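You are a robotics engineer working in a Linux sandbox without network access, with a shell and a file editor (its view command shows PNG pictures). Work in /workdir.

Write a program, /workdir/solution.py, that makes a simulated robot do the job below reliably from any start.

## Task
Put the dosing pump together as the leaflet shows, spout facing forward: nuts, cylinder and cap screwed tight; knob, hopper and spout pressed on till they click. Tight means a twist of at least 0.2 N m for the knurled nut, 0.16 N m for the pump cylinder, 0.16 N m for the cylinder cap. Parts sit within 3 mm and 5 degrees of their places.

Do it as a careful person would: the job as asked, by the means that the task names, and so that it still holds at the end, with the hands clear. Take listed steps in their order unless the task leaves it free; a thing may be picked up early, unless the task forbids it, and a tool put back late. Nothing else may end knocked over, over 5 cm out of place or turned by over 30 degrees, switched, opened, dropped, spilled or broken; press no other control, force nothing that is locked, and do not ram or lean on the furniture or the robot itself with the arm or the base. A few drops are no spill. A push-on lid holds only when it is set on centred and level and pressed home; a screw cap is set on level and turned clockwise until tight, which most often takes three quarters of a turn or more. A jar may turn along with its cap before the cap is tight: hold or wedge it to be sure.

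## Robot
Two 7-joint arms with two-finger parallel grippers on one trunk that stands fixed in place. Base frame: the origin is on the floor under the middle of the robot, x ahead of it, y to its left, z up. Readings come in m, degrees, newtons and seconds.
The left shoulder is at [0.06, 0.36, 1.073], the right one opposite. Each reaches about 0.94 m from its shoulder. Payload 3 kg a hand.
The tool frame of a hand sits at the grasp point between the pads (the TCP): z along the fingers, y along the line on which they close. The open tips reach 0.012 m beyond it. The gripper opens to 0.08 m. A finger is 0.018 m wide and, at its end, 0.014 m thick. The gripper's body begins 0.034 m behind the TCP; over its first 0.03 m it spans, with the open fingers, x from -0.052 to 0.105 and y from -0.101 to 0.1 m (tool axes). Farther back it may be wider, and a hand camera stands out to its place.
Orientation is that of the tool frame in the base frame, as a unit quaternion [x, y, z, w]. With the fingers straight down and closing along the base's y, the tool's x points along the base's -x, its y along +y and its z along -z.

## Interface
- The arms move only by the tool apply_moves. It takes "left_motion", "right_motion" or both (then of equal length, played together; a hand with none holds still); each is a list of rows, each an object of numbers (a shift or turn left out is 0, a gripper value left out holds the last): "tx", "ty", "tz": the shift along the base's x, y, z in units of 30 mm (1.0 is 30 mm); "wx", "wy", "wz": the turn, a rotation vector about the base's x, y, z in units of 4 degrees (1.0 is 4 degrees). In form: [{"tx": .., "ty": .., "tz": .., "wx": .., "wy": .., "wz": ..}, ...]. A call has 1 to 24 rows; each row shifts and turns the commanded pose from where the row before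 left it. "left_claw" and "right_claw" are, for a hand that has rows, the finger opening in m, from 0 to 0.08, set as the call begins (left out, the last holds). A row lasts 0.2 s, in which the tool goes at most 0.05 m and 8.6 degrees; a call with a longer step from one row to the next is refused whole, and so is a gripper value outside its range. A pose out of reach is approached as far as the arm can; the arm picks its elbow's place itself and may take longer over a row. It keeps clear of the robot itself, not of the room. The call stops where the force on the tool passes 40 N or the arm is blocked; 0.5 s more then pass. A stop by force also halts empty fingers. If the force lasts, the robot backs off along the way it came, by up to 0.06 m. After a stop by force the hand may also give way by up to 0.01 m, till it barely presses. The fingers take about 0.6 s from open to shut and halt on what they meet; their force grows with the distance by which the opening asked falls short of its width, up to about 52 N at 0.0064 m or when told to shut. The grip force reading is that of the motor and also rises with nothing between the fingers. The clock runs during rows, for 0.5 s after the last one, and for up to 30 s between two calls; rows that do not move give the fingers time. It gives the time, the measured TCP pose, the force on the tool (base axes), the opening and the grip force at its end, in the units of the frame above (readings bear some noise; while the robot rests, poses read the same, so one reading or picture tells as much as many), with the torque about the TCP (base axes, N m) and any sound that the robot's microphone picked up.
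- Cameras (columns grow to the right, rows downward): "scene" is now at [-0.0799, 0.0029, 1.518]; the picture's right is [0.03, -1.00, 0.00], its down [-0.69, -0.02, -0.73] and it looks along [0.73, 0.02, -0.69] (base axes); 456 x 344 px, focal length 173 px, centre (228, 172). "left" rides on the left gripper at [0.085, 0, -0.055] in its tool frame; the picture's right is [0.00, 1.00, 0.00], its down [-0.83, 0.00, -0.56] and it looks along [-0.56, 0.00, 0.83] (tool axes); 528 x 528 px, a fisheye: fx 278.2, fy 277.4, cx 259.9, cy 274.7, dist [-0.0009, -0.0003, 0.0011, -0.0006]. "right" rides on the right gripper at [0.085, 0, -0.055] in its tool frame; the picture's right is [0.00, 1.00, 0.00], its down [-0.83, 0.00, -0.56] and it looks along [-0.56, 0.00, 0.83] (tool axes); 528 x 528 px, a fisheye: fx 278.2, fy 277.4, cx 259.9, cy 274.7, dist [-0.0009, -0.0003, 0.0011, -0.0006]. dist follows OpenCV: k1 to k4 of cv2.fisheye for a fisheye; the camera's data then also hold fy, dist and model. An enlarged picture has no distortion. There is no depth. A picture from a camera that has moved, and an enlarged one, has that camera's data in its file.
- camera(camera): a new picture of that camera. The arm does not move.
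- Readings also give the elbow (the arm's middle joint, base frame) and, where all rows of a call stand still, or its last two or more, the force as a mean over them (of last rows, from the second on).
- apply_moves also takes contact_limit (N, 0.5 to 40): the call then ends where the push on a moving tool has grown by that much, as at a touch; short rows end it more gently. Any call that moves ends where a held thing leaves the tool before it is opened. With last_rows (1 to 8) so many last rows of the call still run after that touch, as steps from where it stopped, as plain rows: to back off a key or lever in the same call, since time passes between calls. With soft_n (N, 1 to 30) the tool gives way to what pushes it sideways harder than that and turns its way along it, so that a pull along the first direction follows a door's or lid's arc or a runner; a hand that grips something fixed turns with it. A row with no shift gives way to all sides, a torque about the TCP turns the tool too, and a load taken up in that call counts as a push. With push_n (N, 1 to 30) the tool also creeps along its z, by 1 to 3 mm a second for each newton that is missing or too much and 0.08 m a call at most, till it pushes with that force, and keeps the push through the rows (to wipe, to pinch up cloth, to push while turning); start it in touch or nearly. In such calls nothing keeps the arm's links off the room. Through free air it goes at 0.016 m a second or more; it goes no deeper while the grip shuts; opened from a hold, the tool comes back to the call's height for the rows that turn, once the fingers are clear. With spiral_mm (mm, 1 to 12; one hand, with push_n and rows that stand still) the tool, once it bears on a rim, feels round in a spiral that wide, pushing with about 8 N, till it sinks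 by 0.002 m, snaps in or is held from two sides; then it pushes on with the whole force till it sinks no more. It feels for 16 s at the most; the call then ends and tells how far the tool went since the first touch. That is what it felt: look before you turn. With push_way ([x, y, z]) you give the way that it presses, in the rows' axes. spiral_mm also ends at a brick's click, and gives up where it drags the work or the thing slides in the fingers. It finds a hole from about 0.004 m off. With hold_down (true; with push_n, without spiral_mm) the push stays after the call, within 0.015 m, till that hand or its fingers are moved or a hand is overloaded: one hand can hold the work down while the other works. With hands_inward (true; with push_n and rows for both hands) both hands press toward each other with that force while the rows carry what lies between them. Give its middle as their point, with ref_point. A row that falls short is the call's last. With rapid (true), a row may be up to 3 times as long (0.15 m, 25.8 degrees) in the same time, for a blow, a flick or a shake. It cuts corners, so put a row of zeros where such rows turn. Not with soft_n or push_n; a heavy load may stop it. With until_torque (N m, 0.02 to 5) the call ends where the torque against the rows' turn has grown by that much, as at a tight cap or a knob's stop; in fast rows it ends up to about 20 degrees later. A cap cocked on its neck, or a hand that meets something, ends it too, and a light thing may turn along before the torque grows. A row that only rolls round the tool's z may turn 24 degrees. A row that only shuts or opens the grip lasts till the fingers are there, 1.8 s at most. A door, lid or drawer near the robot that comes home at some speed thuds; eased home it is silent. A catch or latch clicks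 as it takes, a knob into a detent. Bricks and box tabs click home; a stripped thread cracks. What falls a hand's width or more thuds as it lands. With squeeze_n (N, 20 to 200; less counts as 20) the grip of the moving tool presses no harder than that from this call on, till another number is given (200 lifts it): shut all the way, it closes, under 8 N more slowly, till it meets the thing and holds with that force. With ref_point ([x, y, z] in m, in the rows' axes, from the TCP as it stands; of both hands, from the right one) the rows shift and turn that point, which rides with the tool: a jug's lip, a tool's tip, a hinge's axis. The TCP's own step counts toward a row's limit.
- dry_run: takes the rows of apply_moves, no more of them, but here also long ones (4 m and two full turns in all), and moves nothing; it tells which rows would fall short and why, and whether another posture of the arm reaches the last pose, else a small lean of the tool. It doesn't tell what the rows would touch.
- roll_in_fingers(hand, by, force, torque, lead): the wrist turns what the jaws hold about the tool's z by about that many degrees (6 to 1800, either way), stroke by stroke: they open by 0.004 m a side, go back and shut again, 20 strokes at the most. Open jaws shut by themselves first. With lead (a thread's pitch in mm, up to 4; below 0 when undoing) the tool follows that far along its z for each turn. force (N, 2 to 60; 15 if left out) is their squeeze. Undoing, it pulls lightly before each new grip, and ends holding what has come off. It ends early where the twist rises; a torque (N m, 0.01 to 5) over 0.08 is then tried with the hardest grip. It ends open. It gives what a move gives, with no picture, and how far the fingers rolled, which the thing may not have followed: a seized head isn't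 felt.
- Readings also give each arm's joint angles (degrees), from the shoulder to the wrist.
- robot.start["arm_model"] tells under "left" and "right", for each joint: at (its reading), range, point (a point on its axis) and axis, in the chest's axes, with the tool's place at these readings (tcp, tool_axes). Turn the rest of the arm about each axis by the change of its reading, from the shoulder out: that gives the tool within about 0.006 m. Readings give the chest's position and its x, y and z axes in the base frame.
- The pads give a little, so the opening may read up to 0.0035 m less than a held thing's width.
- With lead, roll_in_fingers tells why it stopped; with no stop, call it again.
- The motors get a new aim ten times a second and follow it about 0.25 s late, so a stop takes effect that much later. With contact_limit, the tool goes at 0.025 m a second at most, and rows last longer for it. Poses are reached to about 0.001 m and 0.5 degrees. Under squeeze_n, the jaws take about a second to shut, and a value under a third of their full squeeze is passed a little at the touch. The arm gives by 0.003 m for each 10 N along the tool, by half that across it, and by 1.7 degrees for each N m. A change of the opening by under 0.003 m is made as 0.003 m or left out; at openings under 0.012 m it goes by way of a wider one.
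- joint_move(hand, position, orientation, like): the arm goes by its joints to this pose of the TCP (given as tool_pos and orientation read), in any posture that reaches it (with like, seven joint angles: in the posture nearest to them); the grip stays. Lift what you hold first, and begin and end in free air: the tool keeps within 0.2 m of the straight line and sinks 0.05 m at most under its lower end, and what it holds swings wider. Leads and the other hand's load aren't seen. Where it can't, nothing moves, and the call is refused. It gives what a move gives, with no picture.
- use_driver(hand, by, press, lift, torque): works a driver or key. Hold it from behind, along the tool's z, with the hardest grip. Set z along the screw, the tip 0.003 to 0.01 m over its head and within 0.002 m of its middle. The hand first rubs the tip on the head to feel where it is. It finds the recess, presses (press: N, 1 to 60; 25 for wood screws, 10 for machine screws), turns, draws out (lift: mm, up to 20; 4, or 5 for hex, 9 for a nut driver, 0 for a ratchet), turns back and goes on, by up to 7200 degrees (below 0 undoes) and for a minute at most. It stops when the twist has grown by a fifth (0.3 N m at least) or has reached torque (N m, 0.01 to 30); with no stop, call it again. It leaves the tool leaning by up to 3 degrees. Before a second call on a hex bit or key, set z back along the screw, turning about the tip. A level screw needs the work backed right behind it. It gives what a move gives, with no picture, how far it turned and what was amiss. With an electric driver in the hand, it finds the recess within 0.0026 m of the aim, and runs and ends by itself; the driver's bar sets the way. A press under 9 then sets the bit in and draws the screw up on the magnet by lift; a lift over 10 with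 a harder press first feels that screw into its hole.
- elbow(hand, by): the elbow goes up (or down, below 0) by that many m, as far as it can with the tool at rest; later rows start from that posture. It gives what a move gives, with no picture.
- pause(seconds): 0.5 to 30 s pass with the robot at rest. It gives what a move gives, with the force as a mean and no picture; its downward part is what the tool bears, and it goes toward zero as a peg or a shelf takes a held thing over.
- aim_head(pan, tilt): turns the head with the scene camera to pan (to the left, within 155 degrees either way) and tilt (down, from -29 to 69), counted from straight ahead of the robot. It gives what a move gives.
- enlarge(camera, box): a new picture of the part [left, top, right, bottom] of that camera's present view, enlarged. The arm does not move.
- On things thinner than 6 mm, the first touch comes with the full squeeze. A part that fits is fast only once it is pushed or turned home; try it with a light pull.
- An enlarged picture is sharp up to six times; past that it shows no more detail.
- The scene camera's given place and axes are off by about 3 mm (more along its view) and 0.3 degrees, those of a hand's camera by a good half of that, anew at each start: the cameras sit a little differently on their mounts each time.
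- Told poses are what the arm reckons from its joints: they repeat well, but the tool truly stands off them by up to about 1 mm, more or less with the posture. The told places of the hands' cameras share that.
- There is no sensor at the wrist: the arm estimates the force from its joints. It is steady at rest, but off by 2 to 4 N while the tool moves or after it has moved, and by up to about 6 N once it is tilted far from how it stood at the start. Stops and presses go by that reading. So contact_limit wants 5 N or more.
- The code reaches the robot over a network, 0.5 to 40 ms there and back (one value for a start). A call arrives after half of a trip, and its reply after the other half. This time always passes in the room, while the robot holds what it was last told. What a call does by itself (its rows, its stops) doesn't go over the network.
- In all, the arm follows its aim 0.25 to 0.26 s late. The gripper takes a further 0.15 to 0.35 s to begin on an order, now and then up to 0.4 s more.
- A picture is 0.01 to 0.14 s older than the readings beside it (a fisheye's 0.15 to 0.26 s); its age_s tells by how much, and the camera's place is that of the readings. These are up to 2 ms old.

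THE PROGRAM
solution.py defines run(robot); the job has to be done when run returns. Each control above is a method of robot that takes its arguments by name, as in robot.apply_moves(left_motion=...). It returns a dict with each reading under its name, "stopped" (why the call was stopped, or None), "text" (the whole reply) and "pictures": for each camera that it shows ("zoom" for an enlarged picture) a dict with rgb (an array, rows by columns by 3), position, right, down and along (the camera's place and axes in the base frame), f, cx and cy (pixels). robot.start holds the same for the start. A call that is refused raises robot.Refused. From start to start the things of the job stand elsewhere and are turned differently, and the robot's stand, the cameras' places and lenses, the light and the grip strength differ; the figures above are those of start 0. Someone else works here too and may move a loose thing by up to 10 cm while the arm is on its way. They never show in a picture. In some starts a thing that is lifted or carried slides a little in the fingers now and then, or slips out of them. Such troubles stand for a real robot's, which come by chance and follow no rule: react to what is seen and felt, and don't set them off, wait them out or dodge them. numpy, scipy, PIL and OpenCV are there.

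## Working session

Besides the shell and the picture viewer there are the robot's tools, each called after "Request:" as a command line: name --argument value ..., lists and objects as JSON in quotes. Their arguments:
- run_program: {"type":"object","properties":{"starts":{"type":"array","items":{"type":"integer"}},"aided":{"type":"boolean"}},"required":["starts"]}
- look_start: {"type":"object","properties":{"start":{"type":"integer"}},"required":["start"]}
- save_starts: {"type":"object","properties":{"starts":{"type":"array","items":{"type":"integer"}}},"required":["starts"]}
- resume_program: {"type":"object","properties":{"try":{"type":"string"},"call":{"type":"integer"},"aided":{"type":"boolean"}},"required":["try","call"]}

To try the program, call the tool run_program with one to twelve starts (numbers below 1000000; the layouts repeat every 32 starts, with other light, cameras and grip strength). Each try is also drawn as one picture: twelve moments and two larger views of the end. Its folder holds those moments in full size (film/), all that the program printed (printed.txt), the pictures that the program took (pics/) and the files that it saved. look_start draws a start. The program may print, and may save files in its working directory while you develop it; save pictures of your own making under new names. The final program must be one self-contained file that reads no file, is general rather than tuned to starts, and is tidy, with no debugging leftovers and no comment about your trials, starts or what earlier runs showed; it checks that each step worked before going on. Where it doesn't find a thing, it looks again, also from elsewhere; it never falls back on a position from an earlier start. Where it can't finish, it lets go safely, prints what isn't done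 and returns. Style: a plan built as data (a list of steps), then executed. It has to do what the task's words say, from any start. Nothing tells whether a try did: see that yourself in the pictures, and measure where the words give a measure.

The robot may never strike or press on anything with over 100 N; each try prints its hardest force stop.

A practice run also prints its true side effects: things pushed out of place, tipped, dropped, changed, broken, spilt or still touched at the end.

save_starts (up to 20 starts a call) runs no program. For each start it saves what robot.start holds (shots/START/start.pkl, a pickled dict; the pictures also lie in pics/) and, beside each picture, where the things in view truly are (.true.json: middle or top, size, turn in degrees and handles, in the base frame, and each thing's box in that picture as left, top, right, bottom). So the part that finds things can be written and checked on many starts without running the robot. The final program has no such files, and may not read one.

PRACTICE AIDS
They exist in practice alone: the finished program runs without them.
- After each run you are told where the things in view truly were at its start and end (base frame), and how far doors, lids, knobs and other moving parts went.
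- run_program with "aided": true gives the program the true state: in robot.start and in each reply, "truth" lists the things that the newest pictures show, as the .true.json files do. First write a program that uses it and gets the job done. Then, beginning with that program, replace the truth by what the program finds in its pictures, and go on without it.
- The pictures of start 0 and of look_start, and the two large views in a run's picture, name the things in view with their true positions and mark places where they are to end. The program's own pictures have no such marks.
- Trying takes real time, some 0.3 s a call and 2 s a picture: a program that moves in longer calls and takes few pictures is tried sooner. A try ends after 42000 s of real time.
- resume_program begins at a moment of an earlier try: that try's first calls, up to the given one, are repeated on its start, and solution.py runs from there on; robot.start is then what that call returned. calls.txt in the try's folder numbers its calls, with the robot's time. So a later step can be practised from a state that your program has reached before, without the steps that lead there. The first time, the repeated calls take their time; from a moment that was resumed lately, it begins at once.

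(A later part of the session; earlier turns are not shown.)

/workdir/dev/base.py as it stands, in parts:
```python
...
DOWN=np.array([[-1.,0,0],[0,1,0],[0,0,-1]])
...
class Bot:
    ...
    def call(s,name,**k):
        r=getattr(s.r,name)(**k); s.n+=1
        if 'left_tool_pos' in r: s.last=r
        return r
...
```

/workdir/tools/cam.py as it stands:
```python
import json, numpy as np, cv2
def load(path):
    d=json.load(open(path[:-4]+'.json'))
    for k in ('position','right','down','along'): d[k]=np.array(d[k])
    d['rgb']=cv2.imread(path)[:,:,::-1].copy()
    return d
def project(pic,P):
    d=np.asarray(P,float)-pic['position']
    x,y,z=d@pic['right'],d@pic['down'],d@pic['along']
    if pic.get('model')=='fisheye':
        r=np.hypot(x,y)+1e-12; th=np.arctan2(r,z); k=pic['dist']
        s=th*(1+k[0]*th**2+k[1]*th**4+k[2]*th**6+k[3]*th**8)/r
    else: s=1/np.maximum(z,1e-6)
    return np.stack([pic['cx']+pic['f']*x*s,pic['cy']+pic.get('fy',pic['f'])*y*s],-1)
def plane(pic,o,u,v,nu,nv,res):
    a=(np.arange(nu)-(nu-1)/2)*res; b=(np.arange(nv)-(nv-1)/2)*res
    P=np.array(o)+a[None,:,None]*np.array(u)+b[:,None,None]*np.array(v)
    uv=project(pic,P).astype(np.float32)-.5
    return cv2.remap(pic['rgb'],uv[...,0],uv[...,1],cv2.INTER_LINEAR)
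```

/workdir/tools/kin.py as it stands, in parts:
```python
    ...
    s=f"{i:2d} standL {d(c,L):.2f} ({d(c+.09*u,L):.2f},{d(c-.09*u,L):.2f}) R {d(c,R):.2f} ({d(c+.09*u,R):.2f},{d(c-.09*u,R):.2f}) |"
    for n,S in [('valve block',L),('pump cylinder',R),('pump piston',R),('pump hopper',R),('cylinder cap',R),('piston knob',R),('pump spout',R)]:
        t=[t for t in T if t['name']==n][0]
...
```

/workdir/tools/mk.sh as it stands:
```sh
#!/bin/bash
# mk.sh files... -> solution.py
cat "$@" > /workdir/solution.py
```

```bash
cd /workdir
cat > dev/e5.py <<'E'
def run(robot):
    b=Bot(robot)
    l=b.rows('left',[.70,.32,1.04],DOWN,step=.02); r=b.rows('right',[.72,-.2,1.0],DOWN,step=.02)
    n=max(len(l),len(r))+2
    b.call('apply_moves',left_motion=l+[{}]*(n-len(l)),right_motion=r+[{}]*(n-len(r)))
    b.call('camera',camera='left'); b.call('camera',camera='right')
    b.call('enlarge',camera='right',box=[110,70,410,370])
E
tools/mk.sh dev/base.py dev/e5.py
cat > dev/p1_vision.py <<'E'
"""Assembles the dosing pump: the plan is the list PLAN at the end, run() works through it."""
from dataclasses import dataclass, field

import cv2
import numpy as np
from scipy.optimize import least_squares
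from scipy.spatial.transform import Rotation

MM = 1e-3
TABLE = 0.740
UP = np.array([0.0, 0.0, 1.0])


# ---------------------------------------------------------------- frames

def frame(position=(0, 0, 0), rotation=None):
    pose = np.eye(4)
    pose[:3, 3] = position
    if rotation is not None:
        pose[:3, :3] = rotation
    return pose


def turn(axis, degrees):
    return Rotation.from_euler(axis, degrees, degrees=True).as_matrix()


def upright(position, yaw=0.0):
    return frame(position, turn("z", yaw))


def twist(step):
    """The pose made by a shift (m) and a rotation vector (degrees)."""
    return frame(step[:3], cv2.Rodrigues(np.radians(np.asarray(step[3:], float)))[0])


def moved(pose, points):
    return np.asarray(points, float) @ pose[:3, :3].T + pose[:3, 3]


def inverse(pose):
    return frame(-pose[:3, :3].T @ pose[:3, 3], pose[:3, :3].T)


def place_of(pose):
    return pose[:3, 3].copy()


def yaw_of(pose):
    return float(np.degrees(np.arctan2(pose[1, 0], pose[0, 0])))


def tilt_of(pose):
    return float(np.degrees(np.arccos(np.clip(pose[2, 2], -1, 1))))


def wrapped(degrees, period=360.0):
    return (degrees + period / 2) % period - period / 2


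def apart(a, b):
    """The level distance of two points."""
    return float(np.hypot(a[0] - b[0], a[1] - b[1]))


def circle(count):
    angles = (np.arange(count) + 0.5) * 2 * np.pi / count
    return np.stack([np.cos(angles), np.sin(angles), 0 * angles], 1)


# ---------------------------------------------------------------- pictures

class Picture:
    """A camera picture, scaled so that the table top is white, and where it was taken from."""

    def __init__(self, data, mount=np.zeros(6), white=(185.0, 175.0, 165.0)):
        u, _, vt = np.linalg.svd(np.array([data["right"], data["down"], data["along"]]).T)
        self.told = frame(data["position"], u @ vt)
        self.pose = self.told @ twist(mount)
        self.focal = np.array([data["f"], data.get("fy", data["f"])])
        self.centre = np.array([data["cx"], data["cy"]]) - 0.5
        self.dist = data.get("dist") if data.get("model") == "fisheye" else None
        rgb = np.asarray(data["rgb"], np.float32) / np.float32(white)
        self.rgb = cv2.GaussianBlur(rgb, (0, 0), 0.7)

    @property
    def eye(self):
        return self.pose[:3, 3]

    def project(self, points, pose=None):
        pose = self.pose if pose is None else pose
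        local = (points - pose[:3, 3]) @ pose[:3, :3]
        if self.dist is None:
            scale = 1 / np.maximum(local[..., 2], 1e-4)
        else:
            radius = np.hypot(local[..., 0], local[..., 1]) + 1e-12
            angle = np.arctan2(radius, local[..., 2])
            scale = angle * np.polyval([*self.dist[::-1], 1], angle ** 2) / radius
        return self.centre + self.focal * local[..., :2] * scale[..., None]

    def shows(self, pixels, border=3):
        size = np.array(self.rgb.shape[1::-1])
        inside = ((pixels > border) & (pixels < size - 1 - border)).all(-1)
        if self.dist is not None:
            inside &= np.linalg.norm((pixels - self.centre) / self.focal, axis=-1) < 1.0
        return inside

    def sample(self, pixels):
        pixels = np.clip(pixels, -10, 2000).astype(np.float32)
        return cv2.remap(self.rgb, pixels[..., 0], pixels[..., 1], cv2.INTER_LINEAR,
                         borderMode=cv2.BORDER_REPLICATE)

    def plan(self, xs, ys, height):
        """The level plane at this height seen from above (rows along x), and where it shows."""
        grid = np.stack(np.broadcast_arrays(xs[:, None], ys[None, :], height), -1)
        pixels = self.project(grid)
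        return self.sample(pixels), self.shows(pixels)


# Shares of red and blue in a colour, how far they may stray, and its range of brightness.
COLOURS = {
    "teal": (0.265, 0.375, 0.035, 0.25, 0.8),
    "white": (0.335, 0.330, 0.030, 0.95, 2.0),
    "grey": (0.333, 0.336, 0.030, 0.45, 2.0),
    "black": (0.345, 0.320, 0.200, -1.0, 0.42),
    "red": (0.620, 0.185, 0.120, 0.2, 1.1),
    "orange": (0.500, 0.190, 0.085, 0.4, 1.3),
    "brass": (0.480, 0.170, 0.130, 0.3, 1.6),
    "mint": (0.245, 0.305, 0.060, 0.4, 1.1),
    "green": (0.130, 0.270, 0.130, 0.03, 0.8),
    "blue": (0.150, 0.550, 0.130, 0.08, 0.9),
}


def likeness(rgb, colour):
    """How well pixels agree with a named colour, from 0 to 1."""
    red, blue, spread, dark, bright = COLOURS[colour]
    total = rgb.sum(-1) + 1e-3
    stray = np.hypot(rgb[..., 0] / total - red, rgb[..., 2] / total - blue) / spread
    beyond = np.maximum(np.maximum(dark - total / 3, total / 3 - bright), 0) / 0.1
    return np.exp(-0.5 * (stray ** 4 + beyond ** 2)).astype(np.float32)


# ---------------------------------------------------------------- shapes (sizes in mm)
# edges(eye) gives points on the edges that face the eye and the way each edge runs there;
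# contains(points) tells which points lie inside, so that one shape can hide another.

class Lathe:
    """A turned solid; its profile of (radius, height) runs from below round the outside."""

    def __init__(self, profile, at=(0, 0, 0), rotation=None):
        self.profile = np.array(profile, float) * MM
        self.pose = frame(np.array(at) * MM, rotation)
        self.back = inverse(self.pose)
        run = np.diff(self.profile, axis=0)
        self.lengths = np.linalg.norm(run, axis=1)
        self.normals = run[:, ::-1] * [1, -1] / self.lengths[:, None]
        self.cell = 0.2 * MM
        corners = np.round(self.profile / self.cell).astype(np.int32)
        mask = np.zeros(corners.max(0)[::-1] + 4, np.uint8)
        cv2.fillPoly(mask, [corners], 1)
        self.mask = cv2.erode(mask, np.ones((3, 3), np.uint8)) > 0

    def contains(self, points):
        local = moved(self.back, points)
        row = np.round(local[..., 2] / self.cell).astype(int)
        column = np.round(np.hypot(local[..., 0], local[..., 1]) / self.cell).astype(int)
        rows, columns = self.mask.shape
        return (row > 0) & self.mask[np.clip(row, 0, rows - 1), np.minimum(column, columns - 1)]

    def edges(self, eye):
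        eye = moved(self.back, eye)
        ring = circle(48)
        points, ways = [np.zeros((0, 3))], [np.zeros((0, 3))]
        facing = [n[0] * (ring @ eye - r) + n[1] * (eye[2] - z) > 0
                  for n, (r, z) in zip(self.normals, self.profile)]
        for i in range(1, len(self.profile) - 1):
            before, after = self.normals[i - 1], self.normals[i]
            if before[0] * after[1] - before[1] * after[0] < 0:
                continue
            seen = facing[i - 1] != facing[i]
            if before @ after < 0.3:
                seen = facing[i - 1] | facing[i]
            points.append(ring[seen] * self.profile[i, 0] + UP * self.profile[i, 1])
            ways.append(np.cross(UP, ring[seen]))
        for n, start, end, length in zip(self.normals, self.profile, self.profile[1:], self.lengths):
            if n[0] < 0.05:
                continue
            cosine = (start[0] - n[1] * (eye[2] - start[1]) / n[0]) / (np.hypot(*eye[:2]) + 1e-9)
            if abs(cosine) >= 1:
                continue
            count = int(np.ceil(length / (2.5 * MM)))
            along = start + (end - start) * ((np.arange(count) + 0.5) / count)[:, None]
            for side in (-1, 1):
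                angle = np.arctan2(eye[1], eye[0]) + side * np.arccos(cosine)
                axes = np.array([[np.cos(angle), np.sin(angle), 0], UP])
                points.append(along @ axes)
                ways.append(np.tile((end - start) @ axes / length, (count, 1)))
        return moved(self.pose, np.vstack(points)), np.vstack(ways) @ self.pose[:3, :3].T


class Ball:
    def __init__(self, radius):
        self.radius = radius * MM

    def contains(self, points):
        return np.linalg.norm(points - UP * self.radius, axis=-1) < 0.95 * self.radius

    def edges(self, eye):
        sight = eye - UP * self.radius
        share = self.radius / np.linalg.norm(sight)
        ring = circle(40)[:, :2] @ np.linalg.svd(sight[None])[2][1:]
        points = UP * self.radius + share ** 2 * sight + ring * self.radius * np.sqrt(1 - share ** 2)
        return points, np.cross(sight / np.linalg.norm(sight), ring)


class Slab:
    """A box, or with no height a painted patch; of a box only the outline counts as edges."""

    def __init__(self, size, at=(0, 0, 0)):
        self.size, self.at = np.array(size) * MM, np.array(at) * MM

    def contains(self, points):
        return (np.abs(points - self.at - UP * self.size[2] / 2) < self.size / 2 - 0.3 * MM).all(-1)

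    def edges(self, eye):
        points, ways = [], []
        for out, way in ((0, 1), (1, 0)):
            count = int(self.size[way] / (4 * MM))
            for side in (-1, 1):
                line = np.zeros((count, 3))
                line[:, way] = ((np.arange(count) + 0.5) / count - 0.5) * (self.size[way] - 2 * MM)
                line[:, out] = side * self.size[out] / 2
                if side * (eye - self.at)[out] < self.size[out] / 2 + 2 * MM:
                    line[:, 2] = self.size[2]
                points.append(line + self.at)
                ways.append(np.tile(np.eye(3)[way], (count, 1)))
        return np.vstack(points), np.vstack(ways)


class Rim:
    """The mouth of a hole, or a painted circle, in a level face."""

    def __init__(self, diameter, at):
        self.radius, self.at = diameter * MM / 2, np.array(at) * MM

    def contains(self, points):
        return np.zeros(points.shape[:-1], bool)

    def edges(self, eye):
        ring = circle(int(np.clip(self.radius * 2 * np.pi / (2 * MM), 20, 40)))
        return self.at + ring * self.radius, np.cross(UP, ring)


def dots(colour, radius, at):
    return colour, (circle(12) * radius + at) * MM


def stripes(colour, length, offsets, height):
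    xs = np.linspace(-length / 2, length / 2, 15)
    return colour, np.array([(x, y, height) for x in xs for y in offsets]) * MM


@dataclass
class Model:
    """How a kind of part looks. Its origin is the middle of its foot; sizes are in m."""
    shapes: list
    paint: list          # colours and points that bear them
    face: float          # height of the level face by which it is first found
    height: float
    radius: float
    length: float = 0.0  # of a flat part, along its x
    period: float = 0.0  # the turn after which it looks the same; 0 if it is round

    def edges(self, eye, hidden=None):
        found = [shape.edges(eye) for shape in self.shapes]
        points, ways = np.vstack([f[0] for f in found]), np.vstack([f[1] for f in found])
        seen = self.visible(points, eye, hidden)
        return points[seen], ways[seen]

    def visible(self, points, eye, hidden=None):
        sight = eye - points
        sight /= np.linalg.norm(sight, axis=1, keepdims=True)
        rays = points[:, None] + sight[:, None] * (np.geomspace(1, 90, 40) * MM)[None, :, None]
        blocked = np.any([shape.contains(rays) for shape in self.shapes], 0)
        if hidden is not None:
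            blocked |= hidden(rays)
        return ~blocked.any(1)


STUD, PORT = 93, 55


def plate(height, rims, paint, period):
    holes = [Rim(diameter, (x, 0, height)) for x, diameter in rims + [(-STUD, 9.2), (STUD, 9.2)]]
    return Model([Slab((216, 48, height))] + holes, paint, height * MM, height * MM, 24 * MM, 216 * MM, period)


def turned(profile, paint, face):
    radius, height = np.max(profile, 0) * MM
    return Model([Lathe(profile)], paint, face * MM, height, radius)


STUD_PROFILE = [(0, 0), (4, 0), (4, 65.5), (2.5, 67), (0, 67)]
POCKETS = [(-PORT, 24.7), (0, 11.6), (PORT, 24.7)]
NOZZLE = 48
MODELS = {
    "stand": Model([Slab((240, 120, 12)), Slab((36, 22, 0), (-PORT, -44, 12)), Slab((36, 22, 0), (PORT, -44, 12)),
                    Lathe(STUD_PROFILE, (-STUD, 0, 12)), Lathe(STUD_PROFILE, (STUD, 0, 12))],
                   [stripes("teal", 220, (-20, 20, 50), 12), dots("mint", 9, (-PORT, -44, 12)),
                    dots("orange", 9, (PORT, -44, 12))], 12 * MM, 12 * MM, 60 * MM, 240 * MM, 360),
    "block": plate(30, POCKETS, [stripes("white", 200, (-18, 18), 30)], 180),
    "gasket": plate(3, POCKETS, [stripes("red", 200, (-18, 18), 3)], 180),
    "cover": plate(20, [(-PORT, 36), (0, 24.6), (PORT, 33), (PORT, 13.4)],
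                   [stripes("grey", 200, (-21, 21), 20), dots("mint", 14, (-PORT, 0, 20)),
                    dots("orange", 12, (PORT, 0, 20))], 360),
    "seat": turned([(0, 0), (11, 0), (12, 1), (12, 23.4), (11.4, 24), (8.8, 24), (8.8, 6), (0, 6)],
                   [dots("blue", 10.2, (0, 0, 24))], 24),
    "ball": Model([Ball(8)], [dots("grey", 3, (0, 0, 16))], 8 * MM, 16 * MM, 8 * MM),
    "nut": turned([(0, 0), (9, 0), (9, 5), (13.5, 5), (13.5, 17), (12.5, 18), (4.4, 18), (4.4, 1), (0, 1)],
                  [dots("brass", 9, (0, 0, 18))], 18),
    "cylinder": turned([(0, 10), (17, 10), (17, 76), (13.2, 76), (13.2, 14), (0, 14)],
                       [dots("black", 6, (0, 0, 76)), dots("grey", 15, (0, 0, 76))], 76),
    "piston": turned([(0, 0), (11.5, 0), (12.5, 1), (12.5, 16), (5, 16), (5, 90), (4, 90), (4, 99), (3, 100), (0, 100)],
                     [dots("white", 9, (0, 0, 16))], 16),
    "cap": turned([(0, 0), (20.5, 0), (20.5, 15.3), (19.8, 16), (5.6, 16), (5.6, 1), (0, 1)],
                  [dots("black", 13, (0, 0, 16))], 16),
    "knob": turned([(0, 0), (13, 0), (13, 18), (9.5, 22), (0, 22)], [dots("red", 6, (0, 0, 22))], 20),
    "hopper": turned([(0, 10), (11, 10), (11, 34), (28, 60), (28, 92), (26, 92), (26, 61), (0, 35)],
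                     [dots("green", 18, (0, 0, 92))], 92),
    "spout": turned([(0, 10), (10, 10), (10, 43), (9, 44), (0, 44)], [dots("orange", 5, (0, 0, 44))], 44),
}


# ---------------------------------------------------------------- finding and measuring

@dataclass
class Sighting:
    pose: np.ndarray
    support: float   # share of the model's edges that the picture bears out
    colour: float    # how well its colours agree
    mount: np.ndarray = field(default_factory=lambda: np.zeros(6))

    @property
    def score(self):
        return self.support * min(1.0, self.colour / 0.6)


def edges_in(picture, model, pose, hidden):
    """The model's edge points that the picture shows, their pixels, normals and pixels per m."""
    screen = None if hidden is None else lambda points: hidden(moved(pose, points))
    points, ways = model.edges(moved(inverse(pose), picture.eye), screen)
    pixels = picture.project(moved(pose, points))
    runs = picture.project(moved(pose, points + 0.1 * MM * ways)) - pixels
    normals = runs[:, ::-1] * [1, -1] / (np.linalg.norm(runs, axis=1, keepdims=True) + 1e-9)
    scale = picture.focal[0] / np.linalg.norm(moved(pose, points) - picture.eye, axis=1)
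    shown = picture.shows(pixels)
    return points[shown], pixels[shown], normals[shown], scale[shown]


def contrast_across(picture, pixels, normals, offsets):
    """How fast the colour changes across each edge point, at each offset (pixels) from it."""
    line = pixels[:, None] + normals[:, None] * offsets[None, :, None]
    aside = (normals[:, ::-1] * [1, -1])[:, None]
    colours = sum(picture.sample(line + step * aside) for step in (-1.2, 0, 1.2)) / 3
    return np.linalg.norm(np.gradient(colours, offsets, axis=1), axis=-1)


def best_shift(picture, pixels, normals, reach):
    """The shift of the whole outline (pixels) that lays it on the most contrast."""
    step = max(1.0, reach / 14)
    steps = np.arange(-np.ceil(reach / step), np.ceil(reach / step) + 1) * step
    shifts = np.stack(np.meshgrid(steps, steps), -1).reshape(-1, 2)
    lines = pixels[None] + shifts[:, None]
    gap = normals * max(1.0, 0.7 * step)
    contrast = np.linalg.norm(picture.sample(lines + gap) - picture.sample(lines - gap), axis=-1)
    return shifts[np.argmax((contrast / (contrast + 0.15)).mean(1))]


def match_edges(picture, model, pose, hidden, reach, slide):
    """For each edge point of the model, the nearest clear edge in the picture."""
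    points, pixels, normals, scale = edges_in(picture, model, pose, hidden)
    if len(points) < 12:
        return None
    if slide:
        pixels = pixels + best_shift(picture, pixels, normals, slide * np.median(scale))
    window = max(2.0, reach * np.median(scale))
    offsets = np.arange(-np.ceil(window) - 1, np.ceil(window) + 1.1, 0.5)
    contrast = contrast_across(picture, pixels, normals, offsets)
    left, middle, right = contrast[:, :-2], contrast[:, 1:-1], contrast[:, 2:]
    peaks = np.where((middle >= left) & (middle > right), middle, 0)
    best = np.argmax(peaks * np.exp(-(offsets[1:-1] / window) ** 2), 1)
    left, middle, right, peak = (a[np.arange(len(best)), best] for a in (left, middle, right, peaks))
    found = offsets[best + 1] + 0.25 * (right - left) / np.maximum(2 * middle - left - right, 1e-6) * (peak > 0)
    weight = np.clip((peak - 0.015) / 0.05, 0, 1)
    return points, pixels + normals * found[:, None], normals, scale, weight


def colour_agreement(picture, model, pose, hidden):
    screen = None if hidden is None else lambda points: hidden(moved(pose, points))
    marks = []
    for colour, points in model.paint:
        pixels = picture.project(moved(pose, points))
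        seen = picture.shows(pixels) & model.visible(points, moved(inverse(pose), picture.eye), screen)
        if seen.sum() >= 3:
            marks.append(likeness(picture.sample(pixels[seen][None]), colour).mean())
    return float(np.mean(marks)) if marks else 0.0


def standing(model):
    """How far a part that stands level may be from its guess: shifts (m) and turns (degrees)."""
    return np.array([10 * MM, 10 * MM, 0.3 * MM, 0.02, 0.02, 5 if model.period else 1e-3])


def fit(pictures, model, guess, spread=None, slide=3 * MM, hidden=None, mount_spread=None):
    """Moves the guess till the model's edges lie on the pictures'; may solve for the camera's mount too."""
    spread = standing(model) if spread is None else spread
    spreads = np.r_[spread, [] if mount_spread is None else mount_spread]

    def unpack(values):
        steps = values * spreads
        cameras = [p.pose if mount_spread is None else p.told @ twist(steps[6:]) for p in pictures]
        return guess @ twist(steps[:6]), cameras

    def misses(values, matches):
        pose, cameras = unpack(values)
        return [((picture.project(moved(pose, m[0]), camera) - m[1]) * m[2]).sum(1) / m[3]
                for picture, camera, m in zip(pictures, cameras, matches)]

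    values = np.zeros(len(spreads))
    for index, reach in enumerate(np.array([1.5, 1.5, 1.0, 0.6, 0.4]) * MM):
        pose, cameras = unpack(values)
        for picture, camera in zip(pictures, cameras):
            picture.pose = camera
        matches = [match_edges(p, model, pose, hidden, reach, slide if index == 0 else 0) for p in pictures]
        if any(m is None for m in matches):
            return Sighting(guess, 0.0, 0.0)
        weight = np.concatenate([m[4] for m in matches])
        grain = np.concatenate([np.maximum(0.3 * MM, 0.6 / m[3]) for m in matches])
        trust = weight
        for _ in range(3):
            def residuals(trial, trust=trust):
                return np.r_[np.concatenate(misses(trial, matches)) * np.sqrt(trust) / grain, trial]
            values = least_squares(residuals, values, method="lm", max_nfev=3 * len(values)).x
            miss = np.concatenate(misses(values, matches))
            trust = weight / (1 + (miss / np.maximum(0.4 * reach, 0.6 * grain)) ** 2) ** 2
    pose, _ = unpack(values)
    support = float((weight * np.exp(-0.5 * (miss / grain) ** 2)).mean())
    colour = float(np.mean([colour_agreement(p, model, pose, hidden) for p in pictures]))
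    return Sighting(pose, support, colour, (values * spreads)[6:] if mount_spread is not None else np.zeros(6))


def guesses(picture, model, area, foot, yaws, count):
    """The likeliest upright poses within area (x and y ranges), by the model's top face in a plan view."""
    cell = 2.5 * MM if model.length else 1.0 * MM
    half = int((max(model.length / 2 + 25 * MM, model.radius) + 6 * MM) / cell)
    xs, ys = (np.arange(low - half * cell, high + (half + 1) * cell, cell) for low, high in area)
    plan, shown = picture.plan(xs, ys, foot + model.face)
    plan = cv2.GaussianBlur(plan, (0, 0), 0.7)
    gx, gy = np.gradient(plan, axis=(0, 1))
    xx, yy, xy = (gx * gx).sum(-1), (gy * gy).sum(-1), (gx * gy).sum(-1)
    fields = [(xx - yy) / (xx + yy + 0.003), 2 * xy / (xx + yy + 0.003)]
    fields += [likeness(plan, colour) for colour, _ in model.paint]
    fields = [np.float32(f * shown) for f in fields]
    points, ways = model.edges(UP * 10)
    level = (np.abs(points[:, 2] - model.face) < 2.5 * MM) & (np.abs(ways[:, 2]) < 0.1)
    points, ways = points[level], ways[level]

    def matched(values, spots, weights):
        kernel = np.zeros((2 * half + 1, 2 * half + 1), np.float32)
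        np.add.at(kernel, tuple((np.round(spots[:, :2] / cell).astype(int) + half).T), weights / len(spots))
        return cv2.filter2D(values, -1, kernel)[half:-half, half:-half]

    scores = []
    for yaw in yaws:
        rotation = turn("z", yaw)
        double = 2 * (np.arctan2(ways[:, 1], ways[:, 0]) + np.radians(yaw + 90))
        spots = points @ rotation.T
        outline = matched(fields[0], spots, np.cos(double)) + matched(fields[1], spots, np.sin(double))
        colour = np.mean([matched(f, marks @ rotation.T, 1.0) for f, (_, marks) in zip(fields[2:], model.paint)], 0)
        scores.append(np.maximum(outline, 0) * (0.1 + colour))
    best, which = np.max(scores, 0), np.argmax(scores, 0)
    found = []
    for _ in range(count):
        i, j = np.unravel_index(np.argmax(best), best.shape)
        if best[i, j] < 0.05:
            break
        found.append(upright((xs[i + half], ys[j + half], foot), yaws[which[i, j]]))
        cv2.circle(best, (int(j), int(i)), int(model.radius / cell), 0, -1)
    return found


def detect(picture, model, area, foot, yaws=None, count=3, hidden=None):
    """The sightings of a model that stands upright within area, best first."""
    if yaws is None:
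        yaws = np.arange(0, model.period, 4.0) if model.period else [0.0]
    found = [fit([picture], model, guess, hidden=hidden) for guess in guesses(picture, model, area, foot, yaws, count)]
    return sorted(found, key=lambda sighting: -sighting.score)
E
cat > /tmp/a.py <<'E'
import sys,glob,time; sys.path.insert(0,'/workdir/tools'); sys.path.insert(0,'/workdir/dev')
from cam import load
from p1_vision import *
np.set_printoptions(precision=2,suppress=True,linewidth=200)
fs=sorted(glob.glob('/workdir/runs/007_start0/pics/*zoom.png'))
D=[load(f) for f in fs]
for n,g in (('gasket',upright([.734,.382,.757],16)),('block',upright([.712,.459,.745],16)),('cover',upright([.757,.304,.745],16))):
  for sel in ([0,1,3,4],[0,1,2,3,4,5,6,7],[0,3,4,6]):
    P=[Picture(D[i]) for i in sel]
    t=time.time()
    s=fit(P,MODELS[n],g,spread=np.array([.01,.01,.0003,.05,.05,5]),slide=.005,mount_spread=np.array([.002]*3+[.2]*3))
    print(n,len(sel),round(time.time()-t,2),place_of(s.pose)*1000,round(yaw_of(s.pose),2),round(s.support,2),round(s.colour,2),s.mount*[1e3,1e3,1e3,1,1,1])
    if n=='gasket' and len(sel)==4 and sel[1]==1: mount=s.mount
  for d in D:
    s=fit([Picture(d,mount)],MODELS[n],g); print('    ',place_of(s.pose)*1000,round(yaw_of(s.pose),2),round(s.support,2))
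E
python3 /tmp/a.py
```

```text
gasket 4 0.19 [735.31 381.72 757.02] 16.29 0.82 0.98 [ 0.84 -2.54 -0.71 -0.13 -0.08 -0.07]
gasket 8 0.39 [735.27 381.72 756.99] 15.97 0.81 0.98 [ 0.22 -2.02 -0.65 -0.01 -0.01  0.23]
gasket 4 0.2 [735.32 381.74 757.  ] 16.22 0.84 0.97 [-0.55 -1.89 -0.6   0.02  0.22  0.11]
     [735.27 381.59 757.27] 16.2 0.87
     [735.16 381.99 756.59] 16.26 0.85
     [735.27 381.74 757.14] 16.26 0.88
     [735.41 381.65 756.95] 16.33 0.81
     [735.32 381.76 757.08] 16.29 0.88
     [735.45 381.88 756.91] 16.19 0.73
     [735.03 382.06 757.01] 16.16 0.9
     [735.37 381.53 757.05] 16.22 0.86
block 4 0.2 [712.63 459.52 744.98] 16.27 0.89 1.0 [ 0.56 -1.67 -1.09 -0.   -0.   -0.04]
block 8 0.37 [713.08 459.67 744.98] 15.94 0.89 0.99 [ 0.29 -1.55 -0.92  0.04 -0.03  0.29]
block 4 0.22 [712.64 459.52 744.99] 16.27 0.88 0.99 [-0.22 -1.87 -0.99 -0.03  0.14  0.04]
     [712.74 459.27 744.68] 16.29 0.93
     [712.64 459.58 744.54] 16.31 0.91
     [712.66 459.38 744.57] 16.34 0.93
     [712.56 459.74 744.56] 16.27 0.92
     [712.61 459.41 744.73] 16.24 0.95
     [712.82 459.91 744.45] 16.15 0.91
     [712.45 459.81 744.36] 16.25 0.91
     [712.75 459.13 744.28] 16.32 0.93
cover 4 0.22 [757.86 304.04 745.01] 16.17 0.71 0.76 [ 0.09 -2.   -0.44  0.01  0.07  0.03]
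cover 8 0.4 [757.68 303.96 744.99] 15.99 0.7 0.79 [ 0.08 -1.66 -0.5   0.08  0.02  0.18]
cover 4 0.21 [757.97 303.96 745.  ] 16.11 0.7 0.76 [-0.54 -1.46 -0.55  0.1   0.19  0.09]
     [757.83 303.87 745.43] 16.07 0.73
     [757.74 304.02 744.8 ] 16.15 0.75
     [757.94 304.09 745.33] 16.14 0.74
     [758.11 304.18 745.41] 16.23 0.77
     [758.01 304.13 745.02] 16.27 0.68
     [757.97 304.41 745.4 ] 16.16 0.7
     [757.53 304.25 745.23] 15.93 0.69
     [757.97 304.   745.14] 16.09 0.76
```

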